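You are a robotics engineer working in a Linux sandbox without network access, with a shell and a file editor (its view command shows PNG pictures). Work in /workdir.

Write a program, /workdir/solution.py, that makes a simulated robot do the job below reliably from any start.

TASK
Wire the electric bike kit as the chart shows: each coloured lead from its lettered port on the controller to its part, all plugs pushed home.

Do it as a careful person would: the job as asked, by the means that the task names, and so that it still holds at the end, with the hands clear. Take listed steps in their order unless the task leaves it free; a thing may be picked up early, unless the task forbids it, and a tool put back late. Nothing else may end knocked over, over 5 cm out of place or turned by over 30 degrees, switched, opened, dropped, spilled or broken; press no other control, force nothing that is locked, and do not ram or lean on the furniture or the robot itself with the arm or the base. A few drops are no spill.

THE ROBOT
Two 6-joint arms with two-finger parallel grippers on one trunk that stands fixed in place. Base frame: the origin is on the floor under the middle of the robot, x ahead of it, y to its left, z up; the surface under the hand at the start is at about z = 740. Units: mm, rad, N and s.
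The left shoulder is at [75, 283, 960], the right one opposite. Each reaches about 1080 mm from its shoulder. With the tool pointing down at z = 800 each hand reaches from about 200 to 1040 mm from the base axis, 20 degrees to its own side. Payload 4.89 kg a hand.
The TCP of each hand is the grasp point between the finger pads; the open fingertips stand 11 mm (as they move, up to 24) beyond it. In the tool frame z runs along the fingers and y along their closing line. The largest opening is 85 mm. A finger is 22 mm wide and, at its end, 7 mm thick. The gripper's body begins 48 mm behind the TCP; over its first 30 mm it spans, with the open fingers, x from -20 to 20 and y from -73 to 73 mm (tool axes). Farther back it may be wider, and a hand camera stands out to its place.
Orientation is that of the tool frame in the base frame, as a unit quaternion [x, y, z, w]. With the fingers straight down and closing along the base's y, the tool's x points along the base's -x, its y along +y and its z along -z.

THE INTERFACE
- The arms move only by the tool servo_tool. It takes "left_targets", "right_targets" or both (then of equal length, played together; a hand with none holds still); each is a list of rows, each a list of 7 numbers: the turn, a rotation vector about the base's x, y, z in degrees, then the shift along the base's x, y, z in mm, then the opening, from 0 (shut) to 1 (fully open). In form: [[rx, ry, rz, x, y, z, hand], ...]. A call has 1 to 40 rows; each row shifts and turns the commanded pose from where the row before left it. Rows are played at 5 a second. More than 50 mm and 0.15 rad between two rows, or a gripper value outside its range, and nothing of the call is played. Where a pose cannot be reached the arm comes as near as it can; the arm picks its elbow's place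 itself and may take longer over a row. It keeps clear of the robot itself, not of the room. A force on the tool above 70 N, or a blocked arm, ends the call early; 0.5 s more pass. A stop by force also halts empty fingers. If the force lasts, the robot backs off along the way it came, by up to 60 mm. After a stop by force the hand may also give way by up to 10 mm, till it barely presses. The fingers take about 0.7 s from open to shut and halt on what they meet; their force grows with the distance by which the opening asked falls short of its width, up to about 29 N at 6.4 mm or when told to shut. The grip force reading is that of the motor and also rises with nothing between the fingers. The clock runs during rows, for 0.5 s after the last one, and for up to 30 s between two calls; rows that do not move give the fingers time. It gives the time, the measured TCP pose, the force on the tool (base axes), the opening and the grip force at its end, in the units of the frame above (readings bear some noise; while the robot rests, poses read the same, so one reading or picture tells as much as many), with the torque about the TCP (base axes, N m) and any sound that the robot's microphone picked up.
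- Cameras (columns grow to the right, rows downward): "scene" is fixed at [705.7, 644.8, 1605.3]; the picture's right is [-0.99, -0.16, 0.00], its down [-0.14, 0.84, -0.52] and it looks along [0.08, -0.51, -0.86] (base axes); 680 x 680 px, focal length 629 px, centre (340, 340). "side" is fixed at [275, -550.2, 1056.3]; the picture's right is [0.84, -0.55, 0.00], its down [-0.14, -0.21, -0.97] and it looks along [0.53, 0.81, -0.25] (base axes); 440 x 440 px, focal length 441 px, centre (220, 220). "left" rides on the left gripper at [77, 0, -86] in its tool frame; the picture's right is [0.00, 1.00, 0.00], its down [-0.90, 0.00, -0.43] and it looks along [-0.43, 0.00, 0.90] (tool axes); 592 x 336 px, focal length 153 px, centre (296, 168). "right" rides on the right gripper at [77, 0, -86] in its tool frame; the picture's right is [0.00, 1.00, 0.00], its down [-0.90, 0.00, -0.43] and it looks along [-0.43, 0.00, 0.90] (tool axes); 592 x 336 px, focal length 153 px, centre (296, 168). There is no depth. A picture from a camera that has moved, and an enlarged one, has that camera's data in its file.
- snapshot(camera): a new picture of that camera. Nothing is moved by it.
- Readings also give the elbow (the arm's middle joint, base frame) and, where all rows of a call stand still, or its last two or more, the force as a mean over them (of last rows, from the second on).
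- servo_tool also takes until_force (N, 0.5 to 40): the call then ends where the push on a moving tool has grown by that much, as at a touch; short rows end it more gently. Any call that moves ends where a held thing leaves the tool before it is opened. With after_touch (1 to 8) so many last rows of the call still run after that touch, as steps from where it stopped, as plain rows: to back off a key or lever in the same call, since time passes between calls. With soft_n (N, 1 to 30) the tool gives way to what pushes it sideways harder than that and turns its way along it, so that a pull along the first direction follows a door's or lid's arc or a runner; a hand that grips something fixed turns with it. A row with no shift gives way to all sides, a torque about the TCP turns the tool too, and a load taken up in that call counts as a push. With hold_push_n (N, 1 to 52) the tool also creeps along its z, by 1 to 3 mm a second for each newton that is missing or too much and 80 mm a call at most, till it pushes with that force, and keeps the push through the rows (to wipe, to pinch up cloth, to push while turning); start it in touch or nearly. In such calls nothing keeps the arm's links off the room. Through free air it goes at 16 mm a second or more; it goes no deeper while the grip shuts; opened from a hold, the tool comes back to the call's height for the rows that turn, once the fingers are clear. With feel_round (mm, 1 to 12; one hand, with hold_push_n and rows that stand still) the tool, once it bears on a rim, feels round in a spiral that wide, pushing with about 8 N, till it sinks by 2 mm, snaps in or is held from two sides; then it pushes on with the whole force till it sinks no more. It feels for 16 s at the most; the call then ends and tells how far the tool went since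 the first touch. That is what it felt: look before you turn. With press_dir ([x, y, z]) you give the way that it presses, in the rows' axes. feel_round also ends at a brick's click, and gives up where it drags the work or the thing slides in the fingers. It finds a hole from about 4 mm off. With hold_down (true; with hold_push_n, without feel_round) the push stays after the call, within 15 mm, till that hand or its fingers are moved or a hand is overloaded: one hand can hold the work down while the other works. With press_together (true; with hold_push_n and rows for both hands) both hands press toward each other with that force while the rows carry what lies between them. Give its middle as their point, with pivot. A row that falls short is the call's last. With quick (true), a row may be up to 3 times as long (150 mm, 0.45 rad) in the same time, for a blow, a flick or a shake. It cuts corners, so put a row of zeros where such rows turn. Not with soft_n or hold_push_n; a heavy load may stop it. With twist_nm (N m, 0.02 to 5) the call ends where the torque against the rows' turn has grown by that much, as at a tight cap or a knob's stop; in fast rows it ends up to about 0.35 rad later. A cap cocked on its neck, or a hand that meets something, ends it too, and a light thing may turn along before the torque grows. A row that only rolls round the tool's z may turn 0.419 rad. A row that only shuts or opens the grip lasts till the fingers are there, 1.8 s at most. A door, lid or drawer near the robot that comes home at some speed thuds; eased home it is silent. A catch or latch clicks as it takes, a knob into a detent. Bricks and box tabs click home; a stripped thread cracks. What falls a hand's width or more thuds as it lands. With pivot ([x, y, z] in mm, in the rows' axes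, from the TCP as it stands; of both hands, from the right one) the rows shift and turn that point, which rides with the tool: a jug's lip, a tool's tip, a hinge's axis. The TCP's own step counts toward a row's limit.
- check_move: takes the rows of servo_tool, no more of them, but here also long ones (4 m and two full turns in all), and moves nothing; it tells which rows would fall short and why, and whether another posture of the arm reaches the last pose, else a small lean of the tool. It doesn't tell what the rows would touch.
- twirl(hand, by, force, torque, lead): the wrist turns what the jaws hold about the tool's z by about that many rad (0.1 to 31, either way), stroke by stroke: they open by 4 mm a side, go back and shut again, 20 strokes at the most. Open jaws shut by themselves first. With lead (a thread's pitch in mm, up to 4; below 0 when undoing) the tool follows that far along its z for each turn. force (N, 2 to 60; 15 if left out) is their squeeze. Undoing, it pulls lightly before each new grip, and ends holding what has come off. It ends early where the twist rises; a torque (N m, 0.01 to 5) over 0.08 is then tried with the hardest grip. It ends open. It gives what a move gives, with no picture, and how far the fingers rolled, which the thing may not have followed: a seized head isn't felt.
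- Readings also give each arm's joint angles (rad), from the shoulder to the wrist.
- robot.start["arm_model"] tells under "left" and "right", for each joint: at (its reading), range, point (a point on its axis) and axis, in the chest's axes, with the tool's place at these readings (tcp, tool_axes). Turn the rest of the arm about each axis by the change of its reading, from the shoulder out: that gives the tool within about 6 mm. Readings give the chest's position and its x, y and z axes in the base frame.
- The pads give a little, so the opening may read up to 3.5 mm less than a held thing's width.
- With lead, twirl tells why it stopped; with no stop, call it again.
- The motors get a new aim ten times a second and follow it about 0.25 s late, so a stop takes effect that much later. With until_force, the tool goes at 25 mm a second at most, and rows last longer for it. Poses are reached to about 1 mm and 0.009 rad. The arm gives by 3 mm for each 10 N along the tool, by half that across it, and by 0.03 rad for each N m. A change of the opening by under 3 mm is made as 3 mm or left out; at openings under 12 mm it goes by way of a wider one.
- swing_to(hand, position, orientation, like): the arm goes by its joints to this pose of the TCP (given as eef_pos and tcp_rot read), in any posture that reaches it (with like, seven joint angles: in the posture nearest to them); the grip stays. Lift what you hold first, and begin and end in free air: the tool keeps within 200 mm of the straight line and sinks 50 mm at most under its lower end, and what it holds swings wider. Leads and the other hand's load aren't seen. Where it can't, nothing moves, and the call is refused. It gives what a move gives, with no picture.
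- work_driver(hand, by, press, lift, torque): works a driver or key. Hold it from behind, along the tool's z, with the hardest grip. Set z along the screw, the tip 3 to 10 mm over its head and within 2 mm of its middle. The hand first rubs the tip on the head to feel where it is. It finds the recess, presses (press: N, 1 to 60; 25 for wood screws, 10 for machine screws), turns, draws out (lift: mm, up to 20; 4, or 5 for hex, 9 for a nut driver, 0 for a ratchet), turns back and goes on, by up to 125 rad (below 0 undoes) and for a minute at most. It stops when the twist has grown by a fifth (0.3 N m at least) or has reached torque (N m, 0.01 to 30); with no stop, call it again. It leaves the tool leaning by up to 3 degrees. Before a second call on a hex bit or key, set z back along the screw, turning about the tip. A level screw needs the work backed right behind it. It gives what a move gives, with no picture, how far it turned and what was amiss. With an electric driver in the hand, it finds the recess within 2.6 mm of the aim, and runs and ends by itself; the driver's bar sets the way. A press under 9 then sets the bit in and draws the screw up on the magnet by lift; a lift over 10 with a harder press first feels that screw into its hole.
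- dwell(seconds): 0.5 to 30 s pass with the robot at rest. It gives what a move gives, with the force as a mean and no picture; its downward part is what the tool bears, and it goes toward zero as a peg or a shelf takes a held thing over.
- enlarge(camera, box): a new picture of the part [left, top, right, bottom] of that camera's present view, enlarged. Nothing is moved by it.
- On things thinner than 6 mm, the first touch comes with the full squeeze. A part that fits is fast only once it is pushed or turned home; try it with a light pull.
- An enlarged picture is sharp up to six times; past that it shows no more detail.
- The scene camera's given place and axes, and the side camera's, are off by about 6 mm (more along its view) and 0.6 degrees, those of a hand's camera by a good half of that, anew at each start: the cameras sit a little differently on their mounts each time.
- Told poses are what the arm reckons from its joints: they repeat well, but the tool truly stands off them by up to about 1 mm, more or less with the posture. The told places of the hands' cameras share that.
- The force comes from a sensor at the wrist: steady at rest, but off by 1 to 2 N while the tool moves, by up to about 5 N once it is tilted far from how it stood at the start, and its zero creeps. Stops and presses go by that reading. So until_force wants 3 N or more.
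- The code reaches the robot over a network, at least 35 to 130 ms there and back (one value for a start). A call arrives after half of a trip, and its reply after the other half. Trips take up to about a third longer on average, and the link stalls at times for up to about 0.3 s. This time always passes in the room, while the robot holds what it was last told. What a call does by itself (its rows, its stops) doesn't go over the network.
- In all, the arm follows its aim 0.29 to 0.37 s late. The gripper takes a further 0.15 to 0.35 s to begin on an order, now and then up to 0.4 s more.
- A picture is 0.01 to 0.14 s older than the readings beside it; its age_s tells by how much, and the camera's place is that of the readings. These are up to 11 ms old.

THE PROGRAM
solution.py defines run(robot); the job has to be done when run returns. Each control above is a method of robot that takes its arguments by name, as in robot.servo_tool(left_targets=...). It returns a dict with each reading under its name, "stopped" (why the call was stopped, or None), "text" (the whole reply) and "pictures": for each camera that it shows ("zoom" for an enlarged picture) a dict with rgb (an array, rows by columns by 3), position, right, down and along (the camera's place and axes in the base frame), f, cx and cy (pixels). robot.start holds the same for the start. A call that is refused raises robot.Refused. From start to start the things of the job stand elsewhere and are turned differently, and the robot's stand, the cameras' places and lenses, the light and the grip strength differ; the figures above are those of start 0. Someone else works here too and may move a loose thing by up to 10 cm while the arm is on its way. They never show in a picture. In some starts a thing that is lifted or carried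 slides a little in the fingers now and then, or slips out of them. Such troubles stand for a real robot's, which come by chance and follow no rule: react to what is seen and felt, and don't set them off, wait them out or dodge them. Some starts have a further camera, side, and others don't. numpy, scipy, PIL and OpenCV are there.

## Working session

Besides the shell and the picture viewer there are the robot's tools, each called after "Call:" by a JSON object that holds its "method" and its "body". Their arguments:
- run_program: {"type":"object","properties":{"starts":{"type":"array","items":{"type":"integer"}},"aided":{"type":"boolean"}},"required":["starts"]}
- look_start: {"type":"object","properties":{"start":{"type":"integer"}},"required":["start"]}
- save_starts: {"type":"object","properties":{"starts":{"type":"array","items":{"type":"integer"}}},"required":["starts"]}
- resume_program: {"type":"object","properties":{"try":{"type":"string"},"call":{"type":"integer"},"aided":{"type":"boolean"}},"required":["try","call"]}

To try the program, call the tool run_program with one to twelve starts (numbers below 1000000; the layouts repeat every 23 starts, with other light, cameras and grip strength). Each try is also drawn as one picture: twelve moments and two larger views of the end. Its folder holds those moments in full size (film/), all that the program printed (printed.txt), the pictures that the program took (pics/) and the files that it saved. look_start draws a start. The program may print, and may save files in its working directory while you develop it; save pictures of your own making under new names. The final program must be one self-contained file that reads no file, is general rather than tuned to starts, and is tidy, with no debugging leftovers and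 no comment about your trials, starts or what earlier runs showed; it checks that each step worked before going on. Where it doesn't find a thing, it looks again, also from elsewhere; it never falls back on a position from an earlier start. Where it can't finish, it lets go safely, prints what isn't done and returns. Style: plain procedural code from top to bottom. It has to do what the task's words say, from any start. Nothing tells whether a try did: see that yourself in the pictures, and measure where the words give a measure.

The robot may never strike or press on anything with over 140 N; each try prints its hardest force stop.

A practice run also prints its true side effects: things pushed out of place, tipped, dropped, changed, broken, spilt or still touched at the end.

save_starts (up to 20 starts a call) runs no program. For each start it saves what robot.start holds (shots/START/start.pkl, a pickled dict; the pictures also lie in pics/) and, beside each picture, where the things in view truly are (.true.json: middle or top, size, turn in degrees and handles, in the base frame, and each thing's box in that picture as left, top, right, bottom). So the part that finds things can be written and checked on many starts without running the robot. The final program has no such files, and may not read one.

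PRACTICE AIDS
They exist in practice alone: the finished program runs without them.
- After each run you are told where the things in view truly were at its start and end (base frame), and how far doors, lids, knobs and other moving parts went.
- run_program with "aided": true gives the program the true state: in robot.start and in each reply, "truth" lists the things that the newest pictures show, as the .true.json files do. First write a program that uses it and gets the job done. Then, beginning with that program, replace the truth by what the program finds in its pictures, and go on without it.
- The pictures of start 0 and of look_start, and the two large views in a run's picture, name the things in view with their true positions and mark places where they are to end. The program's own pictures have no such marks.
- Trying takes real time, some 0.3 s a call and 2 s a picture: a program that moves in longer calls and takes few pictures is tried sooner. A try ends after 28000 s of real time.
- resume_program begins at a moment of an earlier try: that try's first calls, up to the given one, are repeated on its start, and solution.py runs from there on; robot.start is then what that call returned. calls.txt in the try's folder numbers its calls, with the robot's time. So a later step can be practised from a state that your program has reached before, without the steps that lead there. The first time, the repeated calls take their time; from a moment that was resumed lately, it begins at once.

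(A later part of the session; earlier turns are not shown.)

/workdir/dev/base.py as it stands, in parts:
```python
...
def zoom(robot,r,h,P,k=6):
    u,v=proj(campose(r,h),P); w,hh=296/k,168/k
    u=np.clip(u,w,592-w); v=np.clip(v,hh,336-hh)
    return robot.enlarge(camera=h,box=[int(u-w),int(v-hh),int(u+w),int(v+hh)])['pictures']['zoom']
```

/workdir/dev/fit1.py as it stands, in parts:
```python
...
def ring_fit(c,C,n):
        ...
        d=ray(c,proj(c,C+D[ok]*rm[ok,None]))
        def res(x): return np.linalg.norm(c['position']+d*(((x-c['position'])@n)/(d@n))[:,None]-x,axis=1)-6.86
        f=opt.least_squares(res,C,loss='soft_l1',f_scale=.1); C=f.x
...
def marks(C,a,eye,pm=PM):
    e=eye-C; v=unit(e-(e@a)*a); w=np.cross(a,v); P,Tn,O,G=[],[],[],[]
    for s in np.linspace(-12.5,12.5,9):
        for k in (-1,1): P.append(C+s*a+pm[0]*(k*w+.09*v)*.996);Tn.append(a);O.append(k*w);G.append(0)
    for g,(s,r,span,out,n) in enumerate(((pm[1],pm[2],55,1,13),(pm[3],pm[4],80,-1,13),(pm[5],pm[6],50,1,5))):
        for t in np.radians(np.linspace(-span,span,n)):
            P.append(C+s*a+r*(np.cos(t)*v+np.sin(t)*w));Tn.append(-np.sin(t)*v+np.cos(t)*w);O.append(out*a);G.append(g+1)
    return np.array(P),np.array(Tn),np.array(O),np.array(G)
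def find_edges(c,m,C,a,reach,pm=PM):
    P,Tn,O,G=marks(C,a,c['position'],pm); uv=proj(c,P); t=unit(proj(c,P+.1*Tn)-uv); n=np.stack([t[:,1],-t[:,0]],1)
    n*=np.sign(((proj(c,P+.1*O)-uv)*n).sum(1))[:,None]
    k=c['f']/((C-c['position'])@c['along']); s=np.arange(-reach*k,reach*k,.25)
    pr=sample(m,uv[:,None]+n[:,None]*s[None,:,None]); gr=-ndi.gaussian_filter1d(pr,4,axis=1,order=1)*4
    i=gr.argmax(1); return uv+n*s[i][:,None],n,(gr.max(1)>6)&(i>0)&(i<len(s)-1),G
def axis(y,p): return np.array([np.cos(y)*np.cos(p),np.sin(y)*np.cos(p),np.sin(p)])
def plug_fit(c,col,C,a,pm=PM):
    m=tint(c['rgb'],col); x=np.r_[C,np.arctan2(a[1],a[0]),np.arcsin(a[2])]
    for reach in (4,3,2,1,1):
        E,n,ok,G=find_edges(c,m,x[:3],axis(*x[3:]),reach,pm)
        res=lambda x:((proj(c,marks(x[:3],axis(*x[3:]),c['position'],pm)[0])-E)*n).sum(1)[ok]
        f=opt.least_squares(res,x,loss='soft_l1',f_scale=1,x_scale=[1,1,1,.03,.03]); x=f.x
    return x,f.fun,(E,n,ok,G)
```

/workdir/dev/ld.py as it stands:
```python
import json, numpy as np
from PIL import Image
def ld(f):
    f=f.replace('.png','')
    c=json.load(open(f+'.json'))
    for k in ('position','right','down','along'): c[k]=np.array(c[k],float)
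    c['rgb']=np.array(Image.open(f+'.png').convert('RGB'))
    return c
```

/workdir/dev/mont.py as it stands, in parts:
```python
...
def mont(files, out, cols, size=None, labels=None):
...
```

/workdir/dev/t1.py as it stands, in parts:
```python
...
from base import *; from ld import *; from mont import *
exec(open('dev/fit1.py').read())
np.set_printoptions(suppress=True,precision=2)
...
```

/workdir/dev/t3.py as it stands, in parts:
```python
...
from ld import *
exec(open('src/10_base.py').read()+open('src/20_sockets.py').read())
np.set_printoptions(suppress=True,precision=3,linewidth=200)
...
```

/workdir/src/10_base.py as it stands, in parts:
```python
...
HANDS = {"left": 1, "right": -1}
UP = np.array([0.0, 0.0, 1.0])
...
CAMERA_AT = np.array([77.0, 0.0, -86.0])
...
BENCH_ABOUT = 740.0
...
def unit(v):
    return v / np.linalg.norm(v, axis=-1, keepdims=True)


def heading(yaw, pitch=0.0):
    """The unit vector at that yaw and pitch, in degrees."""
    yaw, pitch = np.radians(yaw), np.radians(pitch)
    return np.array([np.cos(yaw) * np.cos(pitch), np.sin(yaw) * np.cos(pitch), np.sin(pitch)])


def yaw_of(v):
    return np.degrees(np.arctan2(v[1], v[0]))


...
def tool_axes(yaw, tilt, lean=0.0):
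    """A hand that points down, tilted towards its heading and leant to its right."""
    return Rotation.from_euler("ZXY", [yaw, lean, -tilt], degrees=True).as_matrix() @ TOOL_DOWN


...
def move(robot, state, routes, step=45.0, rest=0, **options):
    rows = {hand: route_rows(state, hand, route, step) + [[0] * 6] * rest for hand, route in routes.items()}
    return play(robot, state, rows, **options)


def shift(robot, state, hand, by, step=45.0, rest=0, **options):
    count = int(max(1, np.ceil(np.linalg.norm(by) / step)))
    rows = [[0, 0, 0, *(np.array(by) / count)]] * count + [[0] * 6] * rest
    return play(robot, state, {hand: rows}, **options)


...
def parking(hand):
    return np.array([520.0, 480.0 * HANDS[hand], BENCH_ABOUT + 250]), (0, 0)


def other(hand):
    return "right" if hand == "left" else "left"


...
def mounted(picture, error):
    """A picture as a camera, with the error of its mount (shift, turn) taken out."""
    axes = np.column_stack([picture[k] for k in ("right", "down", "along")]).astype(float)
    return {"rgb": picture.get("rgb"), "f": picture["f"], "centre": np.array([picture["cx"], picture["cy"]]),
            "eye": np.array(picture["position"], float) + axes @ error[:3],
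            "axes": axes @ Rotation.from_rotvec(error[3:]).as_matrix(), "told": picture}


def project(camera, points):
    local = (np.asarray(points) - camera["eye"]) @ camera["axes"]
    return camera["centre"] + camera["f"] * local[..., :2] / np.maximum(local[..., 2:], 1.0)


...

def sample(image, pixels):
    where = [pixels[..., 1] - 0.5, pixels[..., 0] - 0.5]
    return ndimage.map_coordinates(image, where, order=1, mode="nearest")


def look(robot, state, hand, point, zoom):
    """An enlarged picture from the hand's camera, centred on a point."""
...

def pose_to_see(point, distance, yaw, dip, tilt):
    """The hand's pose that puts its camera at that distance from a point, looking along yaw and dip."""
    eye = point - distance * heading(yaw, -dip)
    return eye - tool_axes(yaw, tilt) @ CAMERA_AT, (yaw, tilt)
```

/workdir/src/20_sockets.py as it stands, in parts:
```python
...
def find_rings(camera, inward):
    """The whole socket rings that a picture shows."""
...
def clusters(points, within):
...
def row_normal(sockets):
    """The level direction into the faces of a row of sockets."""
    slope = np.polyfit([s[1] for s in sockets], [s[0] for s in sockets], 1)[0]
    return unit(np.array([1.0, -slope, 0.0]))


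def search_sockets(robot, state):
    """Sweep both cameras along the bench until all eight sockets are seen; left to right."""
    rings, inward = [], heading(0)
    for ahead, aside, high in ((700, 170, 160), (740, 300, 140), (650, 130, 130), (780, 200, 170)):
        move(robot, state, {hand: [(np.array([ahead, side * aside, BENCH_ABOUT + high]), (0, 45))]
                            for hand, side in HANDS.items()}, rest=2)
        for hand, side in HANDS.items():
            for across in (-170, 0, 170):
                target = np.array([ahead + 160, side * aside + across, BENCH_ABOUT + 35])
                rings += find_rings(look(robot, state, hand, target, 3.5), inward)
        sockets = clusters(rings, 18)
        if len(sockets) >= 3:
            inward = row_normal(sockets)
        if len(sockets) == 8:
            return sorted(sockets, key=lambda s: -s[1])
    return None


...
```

View /workdir/v/a.png

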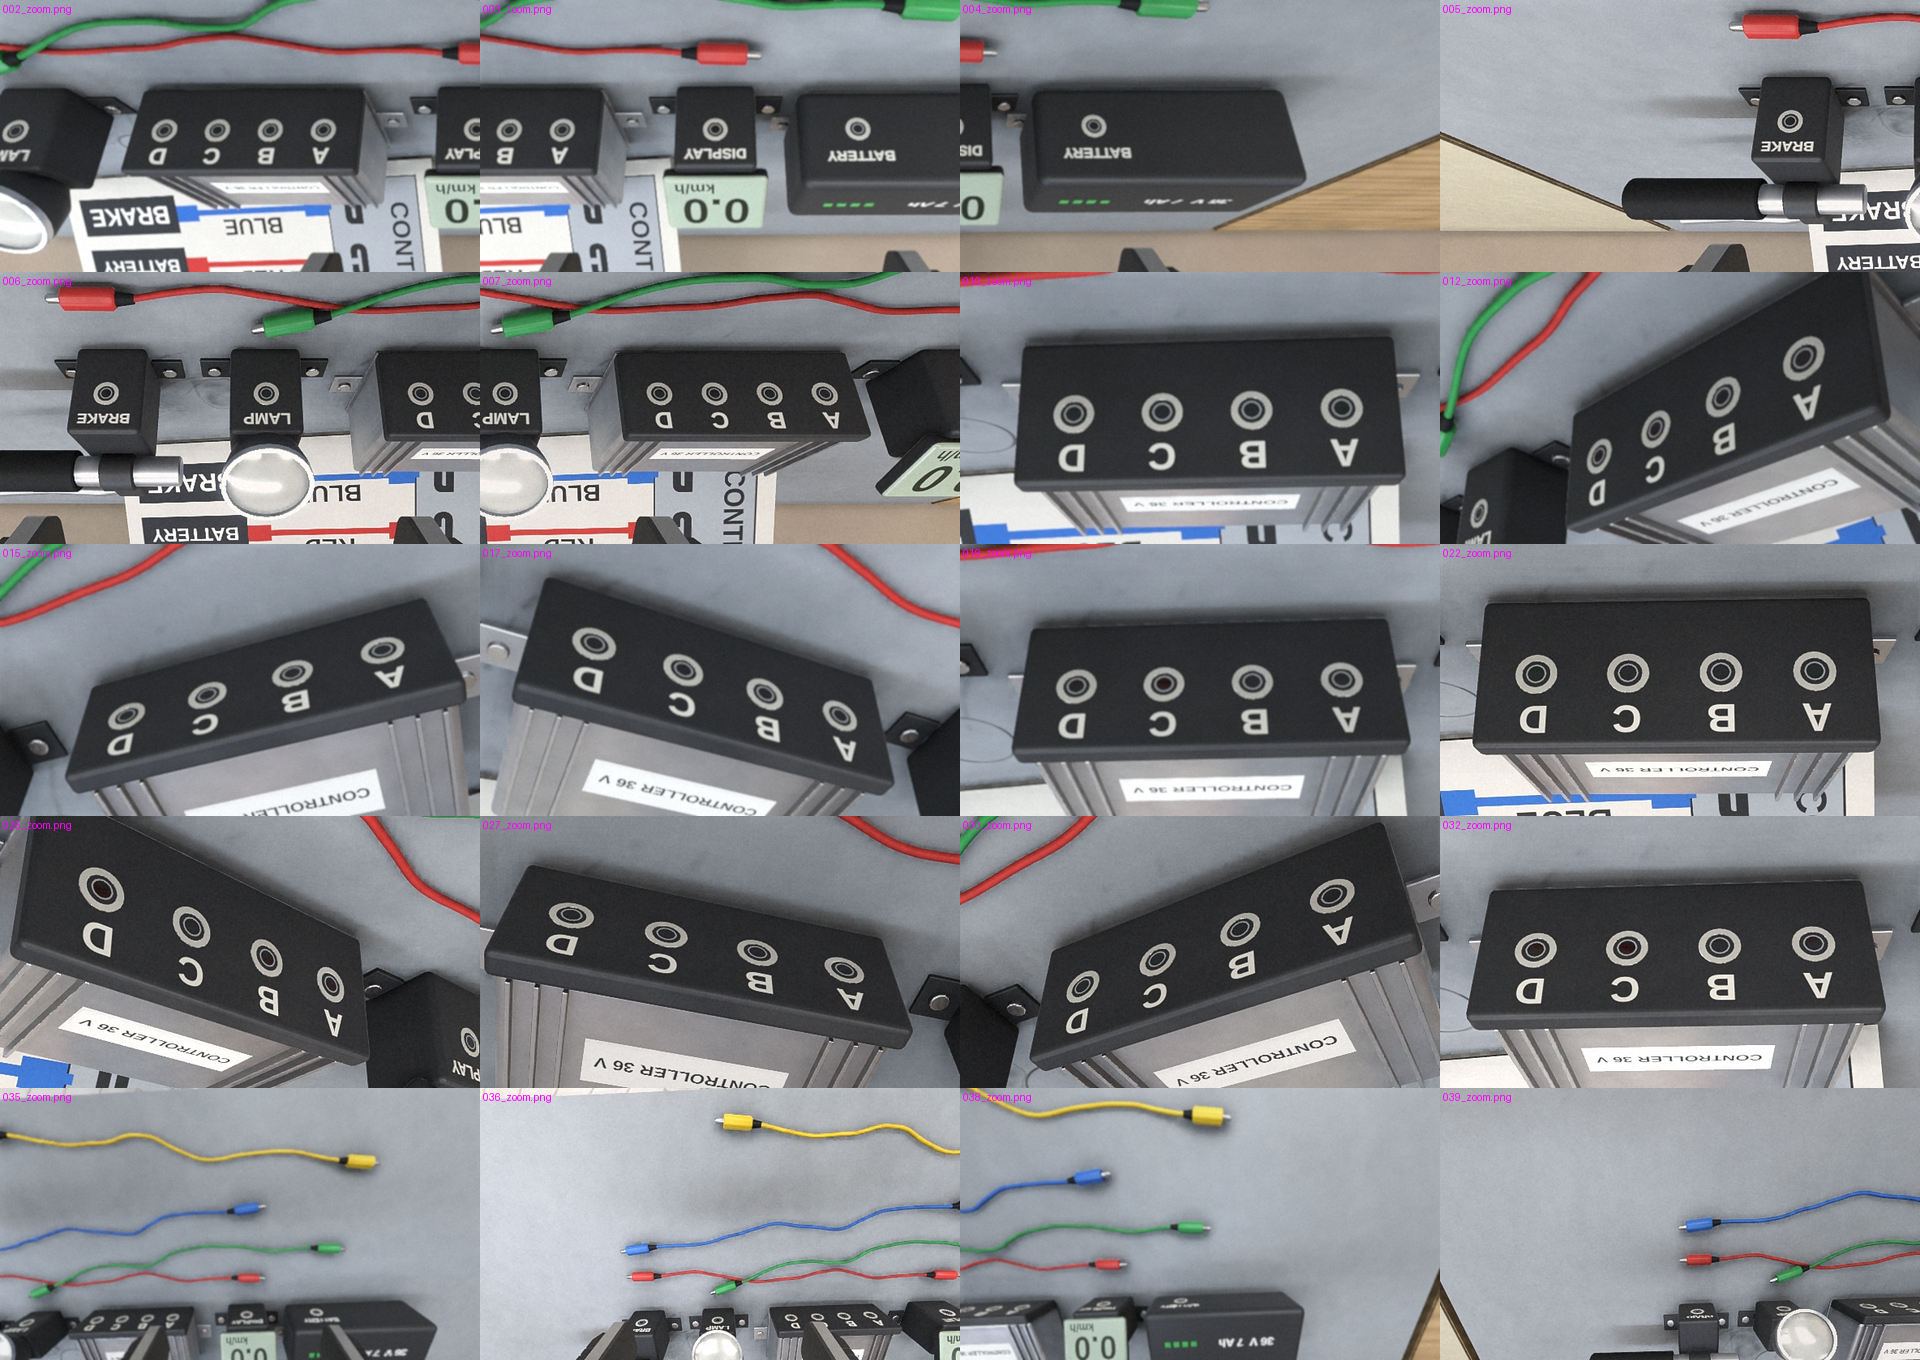

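```bash
cd /workdir; python3 - <<'E'
s=open('src/20_sockets.py').read()
i=s.index('def search_sockets')
s=s[:i]+'''def search_sockets(robot, state, views):
    """Sweep both cameras along the bench until all eight sockets are seen; left to right."""
    rings, inward = [], heading(0)
    for ahead, aside, high in ((700, 170, 160), (740, 300, 140), (650, 130, 130), (780, 200, 170)):
        move(robot, state, {hand: [(np.array([ahead, side * aside, BENCH_ABOUT + high]), (0, 45))]
                            for hand, side in HANDS.items()}, rest=2)
        for hand, side in HANDS.items():
            for across in (-170, 0, 170):
                target = np.array([ahead + 160, side * aside + across, BENCH_ABOUT + 35])
                views.append((hand, look(robot, state, hand, target, 3.5)))
                rings += find_rings(views[-1][1], inward)
        sockets = clusters(rings, 20)
        if len(sockets) >= 3:
            inward = row_normal(sockets)
        if len(sockets) == 8:
            return np.array(sorted(sockets, key=lambda s: -s[1]))
    return None


def circle_ports(robot, state, views, middle, inward):
    """See the controller's ports from several sides and distances with each camera."""
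    for hand, side in HANDS.items():
        for distance, yaw, dip, tilt in ((290, 0, 22, 50), (210, -40, 33, 42), (230, -10, 55, 12),
                                         (250, 28, 42, 28), (165, 0, 34, 30)):
            pose = pose_to_see(middle, distance, yaw_of(inward) + side * yaw, dip, tilt)
            move(robot, state, {hand: [pose], other(hand): [parking(other(hand))]}, rest=3)
            views.append((hand, look(robot, state, hand, middle, min(6.0, distance / 46))))


def calibrate(state, views, sockets):
    """Fit the errors of both camera mounts and the sockets' places to all rings seen."""
    for _ in range(2):
        seen, inward = [], row_normal(sockets)
        for hand, camera in views:
            camera = mounted(camera["told"], state["mount"][hand])
            for ring in find_rings(camera, inward):
                gaps = np.linalg.norm(sockets - ring, axis=1)
                if gaps.min() < 17:
                    seen.append((hand == "right", camera["told"], gaps.argmin(), (ring - camera["eye"]) @ camera["axes"]))

        def misfit(x):
            mounts, places = x[:14].reshape(2, 7), x[14:].reshape(-1, 3)
            out = [(mounts * [0.03, 0.03, 0.03, 15, 15, 15, 40]).ravel(), (places - sockets).ravel() / 100]
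            for which, picture, index, local in seen:
                camera = mounted(picture, mounts[int(which), :6])
                gap = (places[index] - camera["eye"]) @ camera["axes"] - local * (1 + mounts[int(which), 6])
                out.append(gap - 0.8 * (gap @ unit(local)) * unit(local))
            return np.concatenate(out)

        fit = optimize.least_squares(misfit, np.r_[np.zeros(14), sockets.ravel()], loss="soft_l1", f_scale=0.3,
                                     x_scale="jac")
        state["mount"] = {"left": fit.x[:6], "right": fit.x[7:13]}
        sockets = fit.x[14:].reshape(-1, 3)
        print("DBG calib", len(seen), fit.x[:14].round(4).tolist(), fit.fun.std().round(3))
    return sockets, min(sum(s[0] == which for s in seen) for which in (False, True)) >= 12
'''
open('src/20_sockets.py','w').write(s)
E
cat src/10_base.py src/20_sockets.py > solution.py; cat >> solution.py <<'E'
def run(robot):
    state={"now":robot.start,"heard":[],"opening":{h:85. for h in HANDS},"mount":{h:np.zeros(6) for h in HANDS}}
    views=[]
    sockets=search_sockets(robot,state,views)
    circle_ports(robot,state,views,sockets[2:6].mean(0),row_normal(sockets))
    sockets,ok=calibrate(state,views,sockets)
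    print('DBG sockets',np.round(sockets,1).tolist())
    fx=sockets[:,0].mean()
    h='right'
    # profile of the parts
    for z in (900,1000):
        ax=tool_axes(90,45)
        move(robot,state,{h:[(np.array([fx-60,-300,1000]),(90,45)),(np.array([fx,-420,z])-ax@CAMERA_AT,(90,45))]},rest=3)
        look(robot,state,h,np.array([fx,-44,830]),4)
    move(robot,state,{h:[(np.array([fx-60,-300,1000]),(90,45)),(np.array([700,-250,950]),(0,20))]},rest=3)
    # the other gripper
    for op in (13,28):
        state['opening']['left']=op
        move(robot,state,{'left':[(np.array([600,150,900]),(-90,0))],h:[(np.array([600,-200,950])-tool_axes(90,50)@CAMERA_AT,(90,50))]},rest=5)
        print(state['now']['left_eef_pos'],state['now']['left_opening'])
        look(robot,state,h,np.array([600,150,960]),2.2)
    move(robot,state,{'left':[(np.array([600,150,900]),(0,0))]},rest=5)
    look(robot,state,h,np.array([600,150,960]),2.2)
    move(robot,state,{'left':[parking('left')],h:[(np.array([650,-150,900]),(0,20))]})
    # plug model
    state['opening'][h]=45
    for c,yaw in (([682,-160,746.5],-85),([730,-84,746.5],-97)):
        c=np.array(c); a=heading(yaw); l=heading(yaw+90)
        for d in ((-9,0,110),(-9,0,65),(40,0,65),(70,0,65),(-9,40,65),(-9,-40,65),(-9,0,40)):
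            move(robot,state,{h:[(c+d[0]*a+d[1]*l+d[2]*UP,(yaw,20))]},rest=3)
            look(robot,state,h,c,6)
    for p in ([640,-250],[780,-250],[700,-20]):
        state['opening'][h]=26
        move(robot,state,{h:[(np.array([*p,830]),(-90,20)),(np.array([*p,773]),(-90,20))]},rest=3)
        shift(robot,state,h,[0,0,-12],step=1,until_force=3)
        print(state['now']['right_eef_pos'],state['now']['right_opening'])
        shift(robot,state,h,[0,0,60])
E
```

```text
(no output)
```

Call:
{"method": "run_program", "body": {"starts": [0]}}

```text
start 0: the program ran to its end; ended at 103 s after 76 calls; force stops 0; side effects: none; picture: runs/009_start0/film.png
truly, at the start (base frame, mm): green lead middle [743.0, 218.0, 747.0]; green plug middle [731.0, 427.0, 746.0], turned -177.0 degrees; green plug middle [765.0, 9.0, 746.0], turned -174.0 degrees; yellow lead middle [665.0, 49.0, 742.0]; yellow plug middle [648.0, 258.0, 746.0], turned 5.0 degrees; yellow plug middle [682.0, -160.0, 746.0], turned 5.0 degrees; red lead middle [764.0, 122.0, 744.0]; red plug middle [759.0, 328.0, 746.0], turned 13.0 degrees; red plug middle [730.0, -84.0, 746.0], turned -7.0 degrees; blue lead middle [763.0, 106.0, 742.0]; blue plug middle [700.0, 305.0, 746.0], turned 17.0 degrees; blue plug middle [808.0, -98.0, 746.0], turned 12.0 degrees
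truly, at the end (base frame, mm): green lead middle [743.0, 218.0, 747.0]; green plug middle [731.0, 427.0, 746.0], turned -177.0 degrees; green plug middle [765.0, 9.0, 746.0], turned -174.0 degrees; yellow lead middle [665.0, 49.0, 742.0]; yellow plug middle [648.0, 258.0, 746.0], turned 5.0 degrees; yellow plug middle [682.0, -160.0, 746.0], turned 5.0 degrees; red lead middle [764.0, 122.0, 744.0]; red plug middle [759.0, 328.0, 746.0], turned 13.0 degrees; red plug middle [730.0, -84.0, 746.0], turned -7.0 degrees; blue lead middle [763.0, 106.0, 742.0]; blue plug middle [700.0, 305.0, 746.0], turned 17.0 degrees; blue plug middle [808.0, -98.0, 746.0], turned 12.0 degrees
DBG calib 56 [-1.0474, -1.3667, 2.2258, -0.0076, -0.0016, 0.0059, -0.0017, -4.8152, -2.5305, 2.7199, -0.0029, -0.0063, -0.0002, 0.0016] 0.148
DBG calib 59 [-1.0907, -1.3452, 1.9934, -0.008, -0.0014, 0.0059, -0.0031, -4.8825, -2.424, 2.6827, -0.0031, -0.006, -0.0003, -0.0005] 0.148
DBG sockets [[845.8, 359.6, 775.7], [845.9, 262.8, 775.9], [846.5, 159.2, 775.9], [846.6, 123.2, 775.9], [846.6, 87.3, 775.9], [846.6, 51.3, 775.9], [846.9, -49.6, 775.7], [846.5, -154.7, 775.8]]
[599.8, 149.4, 900.9] 12.4
[599.8, 150.6, 899.6] 27.6
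[639.8, -250.4, 766.4] 26.4
[781.0, -249.8, 766.5] 26.4
[700.3, -20.1, 766.8] 26.4
```

```bash
cd /workdir; cat > dev/t4.py <<'E'
import sys,glob; sys.path.insert(0,'dev')
from ld import *; from mont import *
exec(open('src/10_base.py').read()+open('src/20_sockets.py').read())
np.set_printoptions(suppress=True,precision=2,linewidth=200)
M=np.array([-4.8825, -2.424, 2.6827, -0.0031, -0.006, -0.0003])
fs=sorted(glob.glob('runs/009_start0/pics/*zoom.png'))[16:]
ims=[]
def grid(cam,o,e1,e2,r1,r2):
    a,b=np.meshgrid(np.arange(*r1,.25),np.arange(*r2,.25)[::-1]); uv=project(cam,o+a[...,None]*e1+b[...,None]*e2).astype(np.float32)-.5
    im=cv2.remap(cam['rgb'],uv[...,0],uv[...,1],cv2.INTER_LINEAR); im=(255*(im/255.)**.6).astype(np.uint8)
    for v in range(r1[0],r1[1],20): x=(v-r1[0])*4; cv2.line(im,(x,0),(x,9999),(255,0,0),1); cv2.putText(im,str(v),(x+2,12),0,.45,(255,0,255))
    for v in range(r2[0],r2[1],20): y=(r2[1]-v)*4-1; cv2.line(im,(0,y),(9999,y),(255,0,0),1); cv2.putText(im,str(v),(2,y-2),0,.45,(255,0,255))
    return Image.fromarray(im)
X=np.array([1.,0,0])
for k in (0,1): ims.append(grid(mounted(ld(fs[k]),M),np.array([846.6,-49.6,740]),X,UP,(-40,100),(0,160)))
ims.append(grid(mounted(ld(fs[0]),M),np.array([846.6,262,740]),X,UP,(-40,100),(0,160)))
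ims.append(grid(mounted(ld(fs[2]),M),np.array([599.8,149.4,900.9]),X,UP,(-80,80),(-40,140)))
ims.append(grid(mounted(ld(fs[3]),M),np.array([599.8,150.6,899.6]),X,UP,(-80,80),(-40,140)))
ims.append(grid(mounted(ld(fs[4]),M),np.array([599.8,150,900]),X,UP,(-100,60),(-40,140)))
mont(ims,'v/a.png',3)
E
python3 dev/t4.py
```

```text
(no output)
```

View /workdir/v/a.png

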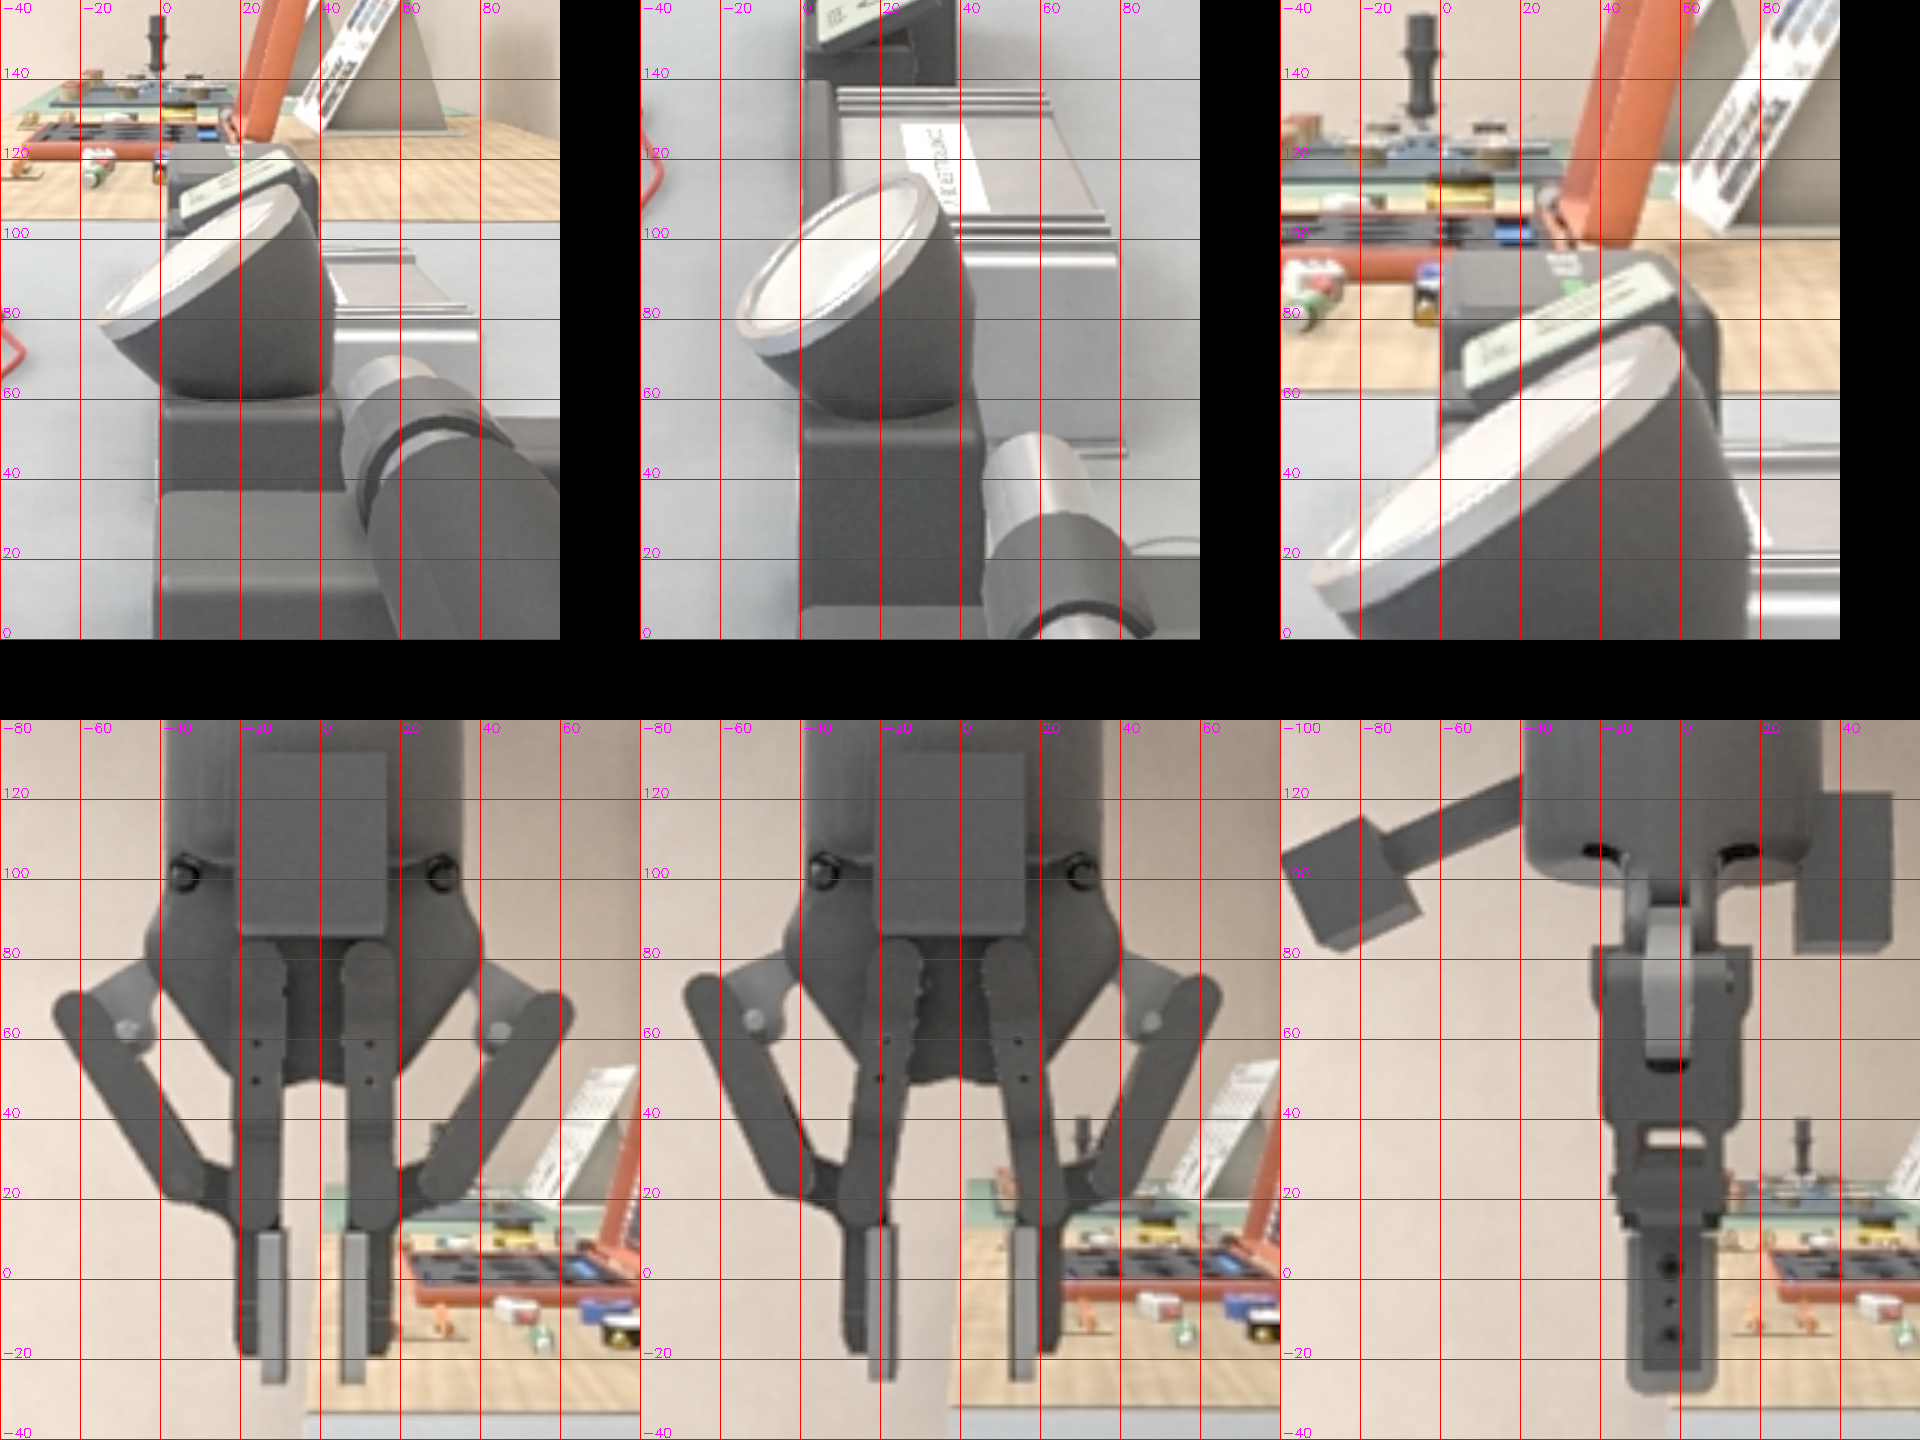

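```bash
cd /workdir; cat > dev/t5.py <<'E'
import sys,glob; sys.path.insert(0,'dev')
from ld import *; from mont import *
exec(open('src/10_base.py').read()+open('src/20_sockets.py').read())
def proj(c,P): return project(c,P)
src=open('dev/fit1.py').read().replace("def sample","def _s").replace("c['position']","c['eye']").replace("c['along']","c['axes'][:,2]")
exec(src)
np.set_printoptions(suppress=True,precision=2,linewidth=200)
M=np.array([-4.8825, -2.424, 2.6827, -0.0031, -0.006, -0.0003])
fs=sorted(glob.glob('runs/009_start0/pics/*zoom.png'))[21:]
for j,(col,C,y) in enumerate((('yellow',[682,-160,746.5],-85),('red',[730,-84,746.5],-97))):
    D=[]
    for f in fs[7*j:7*j+7]:
        c=mounted(ld(f),M)
        x,res,(E,n,ok,G)=plug_fit(c,col,np.array(C,float),axis(np.radians(y),0)); print(f[-12:],x[:3],np.degrees(x[3:]),res.std().round(2),ok.sum())
        D.append((c,E,n,ok))
    def res(x):
        pm=[x[5],x[6],x[7],-15,x[8],x[9],x[10]]
        return np.concatenate([((proj(c,marks(x[:3],axis(*x[3:5]),c['eye'],pm)[0])-E)*n).sum(1)[ok] for c,E,n,ok in D])
    f=opt.least_squares(res,np.r_[x,6.3,14.3,6.2,3.9,-25,2.2],loss='soft_l1'); print(f.x[:3],np.degrees(f.x[3:5]),f.x[5:],f.fun.std())
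    c=D[3][0]; 
    a,b=np.meshgrid(np.arange(-32,32,.05),np.arange(-9,9,.05)); A=axis(f.x[3],0)
    uv=project(c,f.x[:3]+a[...,None]*A+b[...,None]*np.cross(UP,A)).astype(np.float32)-.5
    im=cv2.remap(c['rgb'],uv[...,0],uv[...,1],cv2.INTER_CUBIC)
    for v in range(-30,31,5): cv2.line(im,((v+32)*20,0),((v+32)*20,999),(0,0,255),1); cv2.putText(im,str(v),((v+32)*20+2,12),0,.45,(255,0,255))
    Image.fromarray(im).save(f'v/p{j}.png')
mont(['v/p0.png','v/p1.png'],'v/a.png',1)
E
python3 dev/t5.py
cat src/10_base.py src/20_sockets.py > solution.py; cat >> solution.py <<'E'
def run(robot):
    state={"now":robot.start,"heard":[],"opening":{h:85. for h in HANDS},"mount":{h:np.zeros(6) for h in HANDS}}
    views=[]
    sockets=search_sockets(robot,state,views)
    circle_ports(robot,state,views,sockets[2:6].mean(0),row_normal(sockets))
    sockets,ok=calibrate(state,views,sockets)
    print('DBG sockets',np.round(sockets,1).tolist())
    inward=row_normal(sockets)
    mid=np.mean(sockets,0); along=np.cross(UP,inward); mid[2]=740
    for back,aside in ((215,130),(110,280)):
        move(robot,state,{h:[(mid-back*inward+s*aside*along+300*UP-tool_axes(yaw_of(inward),0)@CAMERA_AT,(yaw_of(inward),0))] for h,s in HANDS.items()},rest=2)
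        for h,s in HANDS.items():
            look(robot,state,h,mid-140*inward+s*aside*along,1.8)
    h='left'
    move(robot,state,{h:[(mid-150*inward+290*UP,(yaw_of(inward),55))],'right':[parking('right')]},rest=2)
    look(robot,state,h,mid+300*inward+130*UP,1)
    look(robot,state,h,mid+300*inward+130*UP,2.2)
E
```

```text
049_zoom.png [ 679.73 -158.6   750.13] [-85.34  -2.17] 0.33 49
052_zoom.png [ 679.92 -158.35  749.05] [-85.36  -1.67] 0.48 49
054_zoom.png [ 680.05 -160.13  748.56] [-85.26  -2.53] 0.46 44
056_zoom.png [ 680.2  -160.92  748.15] [-85.19  -2.69] 0.54 44
059_zoom.png [ 680.92 -158.12  749.64] [-86.08  -1.84] 0.48 49
061_zoom.png [ 678.06 -157.1   750.4 ] [-84.42  -2.45] 0.39 49
063_zoom.png [ 679.76 -158.53  748.37] [-85.34  -1.17] 0.64 49
[ 680.22 -161.49  746.04] [-85.41   0.01] [  6.45  14.65   6.03   4.08 -24.97   1.78] 0.7421453990013185
066_zoom.png [727.97 -80.63 751.39] [-96.95  -3.52] 0.29 49
068_zoom.png [728.19 -80.65 749.82] [-96.99  -2.59] 0.46 49
070_zoom.png [727.82 -82.6  749.23] [-96.91  -3.9 ] 0.41 44
073_zoom.png [727.78 -83.53 748.95] [-96.73  -5.22] 0.88 38
075_zoom.png [728.59 -82.34 748.01] [-97.46  -1.55] 0.52 49
077_zoom.png [726.9  -81.76 748.4 ] [-96.48  -1.88] 0.52 49
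080_zoom.png [728.05 -80.69 748.76] [-96.99  -1.95] 0.58 49
[727.7  -84.61 745.69] [-97.04  -0.35] [  6.48  14.49   6.17   4.1  -24.88   1.69] 0.640743529171662
```

View /workdir/v/a.png

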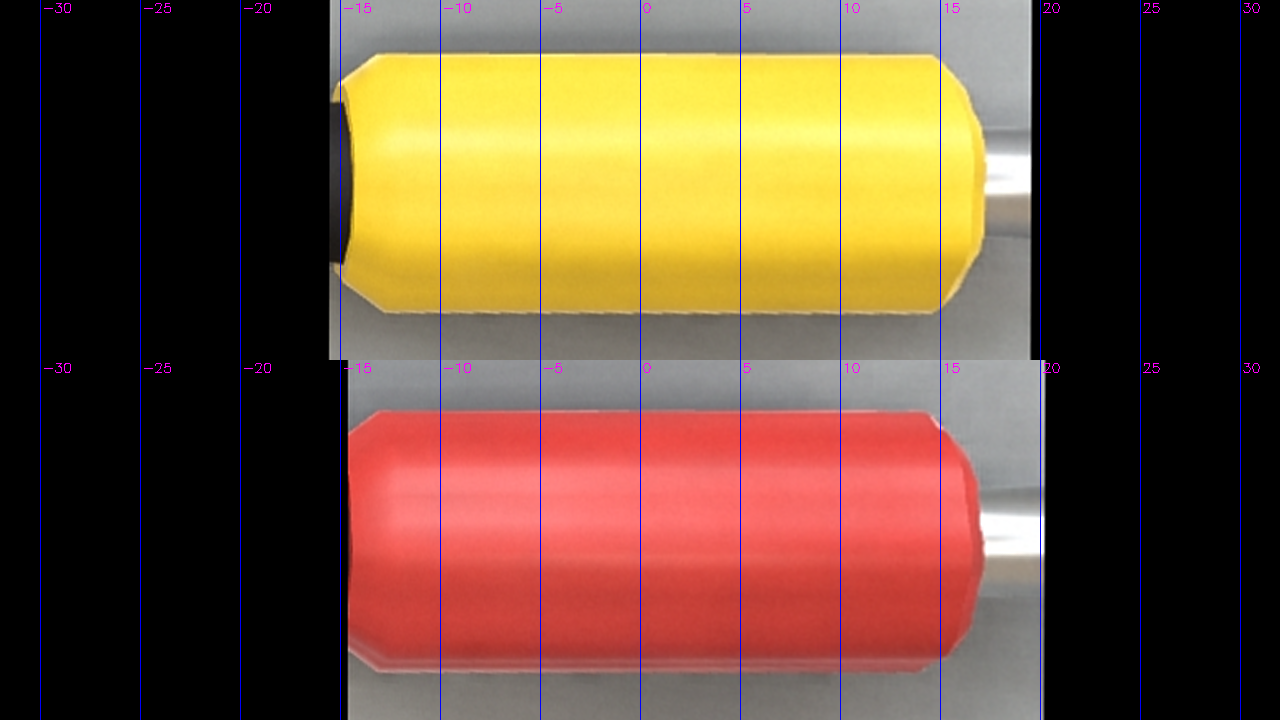

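```bash
cd /workdir; python3 - <<'E'
s=open('src/10_base.py').read()
i=s.index('def pose_to_see')
s=s[:i]+'''def pose_to_see(point, distance, dip, angles):
    """The hand's pose that puts its camera at that distance from a point, looking down by dip."""
    eye = point - distance * heading(angles[0], -dip)
    return eye - tool_axes(*angles) @ CAMERA_AT, angles
'''
open('src/10_base.py','w').write(s)
s=open('src/20_sockets.py').read()
s=s.replace('''        for distance, yaw, dip, tilt in ((290, 0, 22, 50), (210, -40, 33, 42), (230, -10, 55, 12),
                                         (250, 28, 42, 28), (165, 0, 34, 30)):
            pose = pose_to_see(middle, distance, yaw_of(inward) + side * yaw, dip, tilt)
''','''        for distance, dip, yaw, tilt, lean in ((290, 25, 0, 45, -30), (210, 33, -40, 42, 0), (230, 55, -10, 12, 0),
                                               (270, 42, 25, 28, 0), (220, 36, -15, 35, 25), (170, 38, 0, 30, -20)):
            pose = pose_to_see(middle, distance, dip, (yaw_of(inward) + side * yaw, tilt, side * lean))
''')
open('src/20_sockets.py','w').write(s)
t=open('solution.py').read(); t=t[t.index('def run(robot)'):]
open('solution.py','w').write(open('src/10_base.py').read()+s+t)
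E
```

```text
(no output)
```

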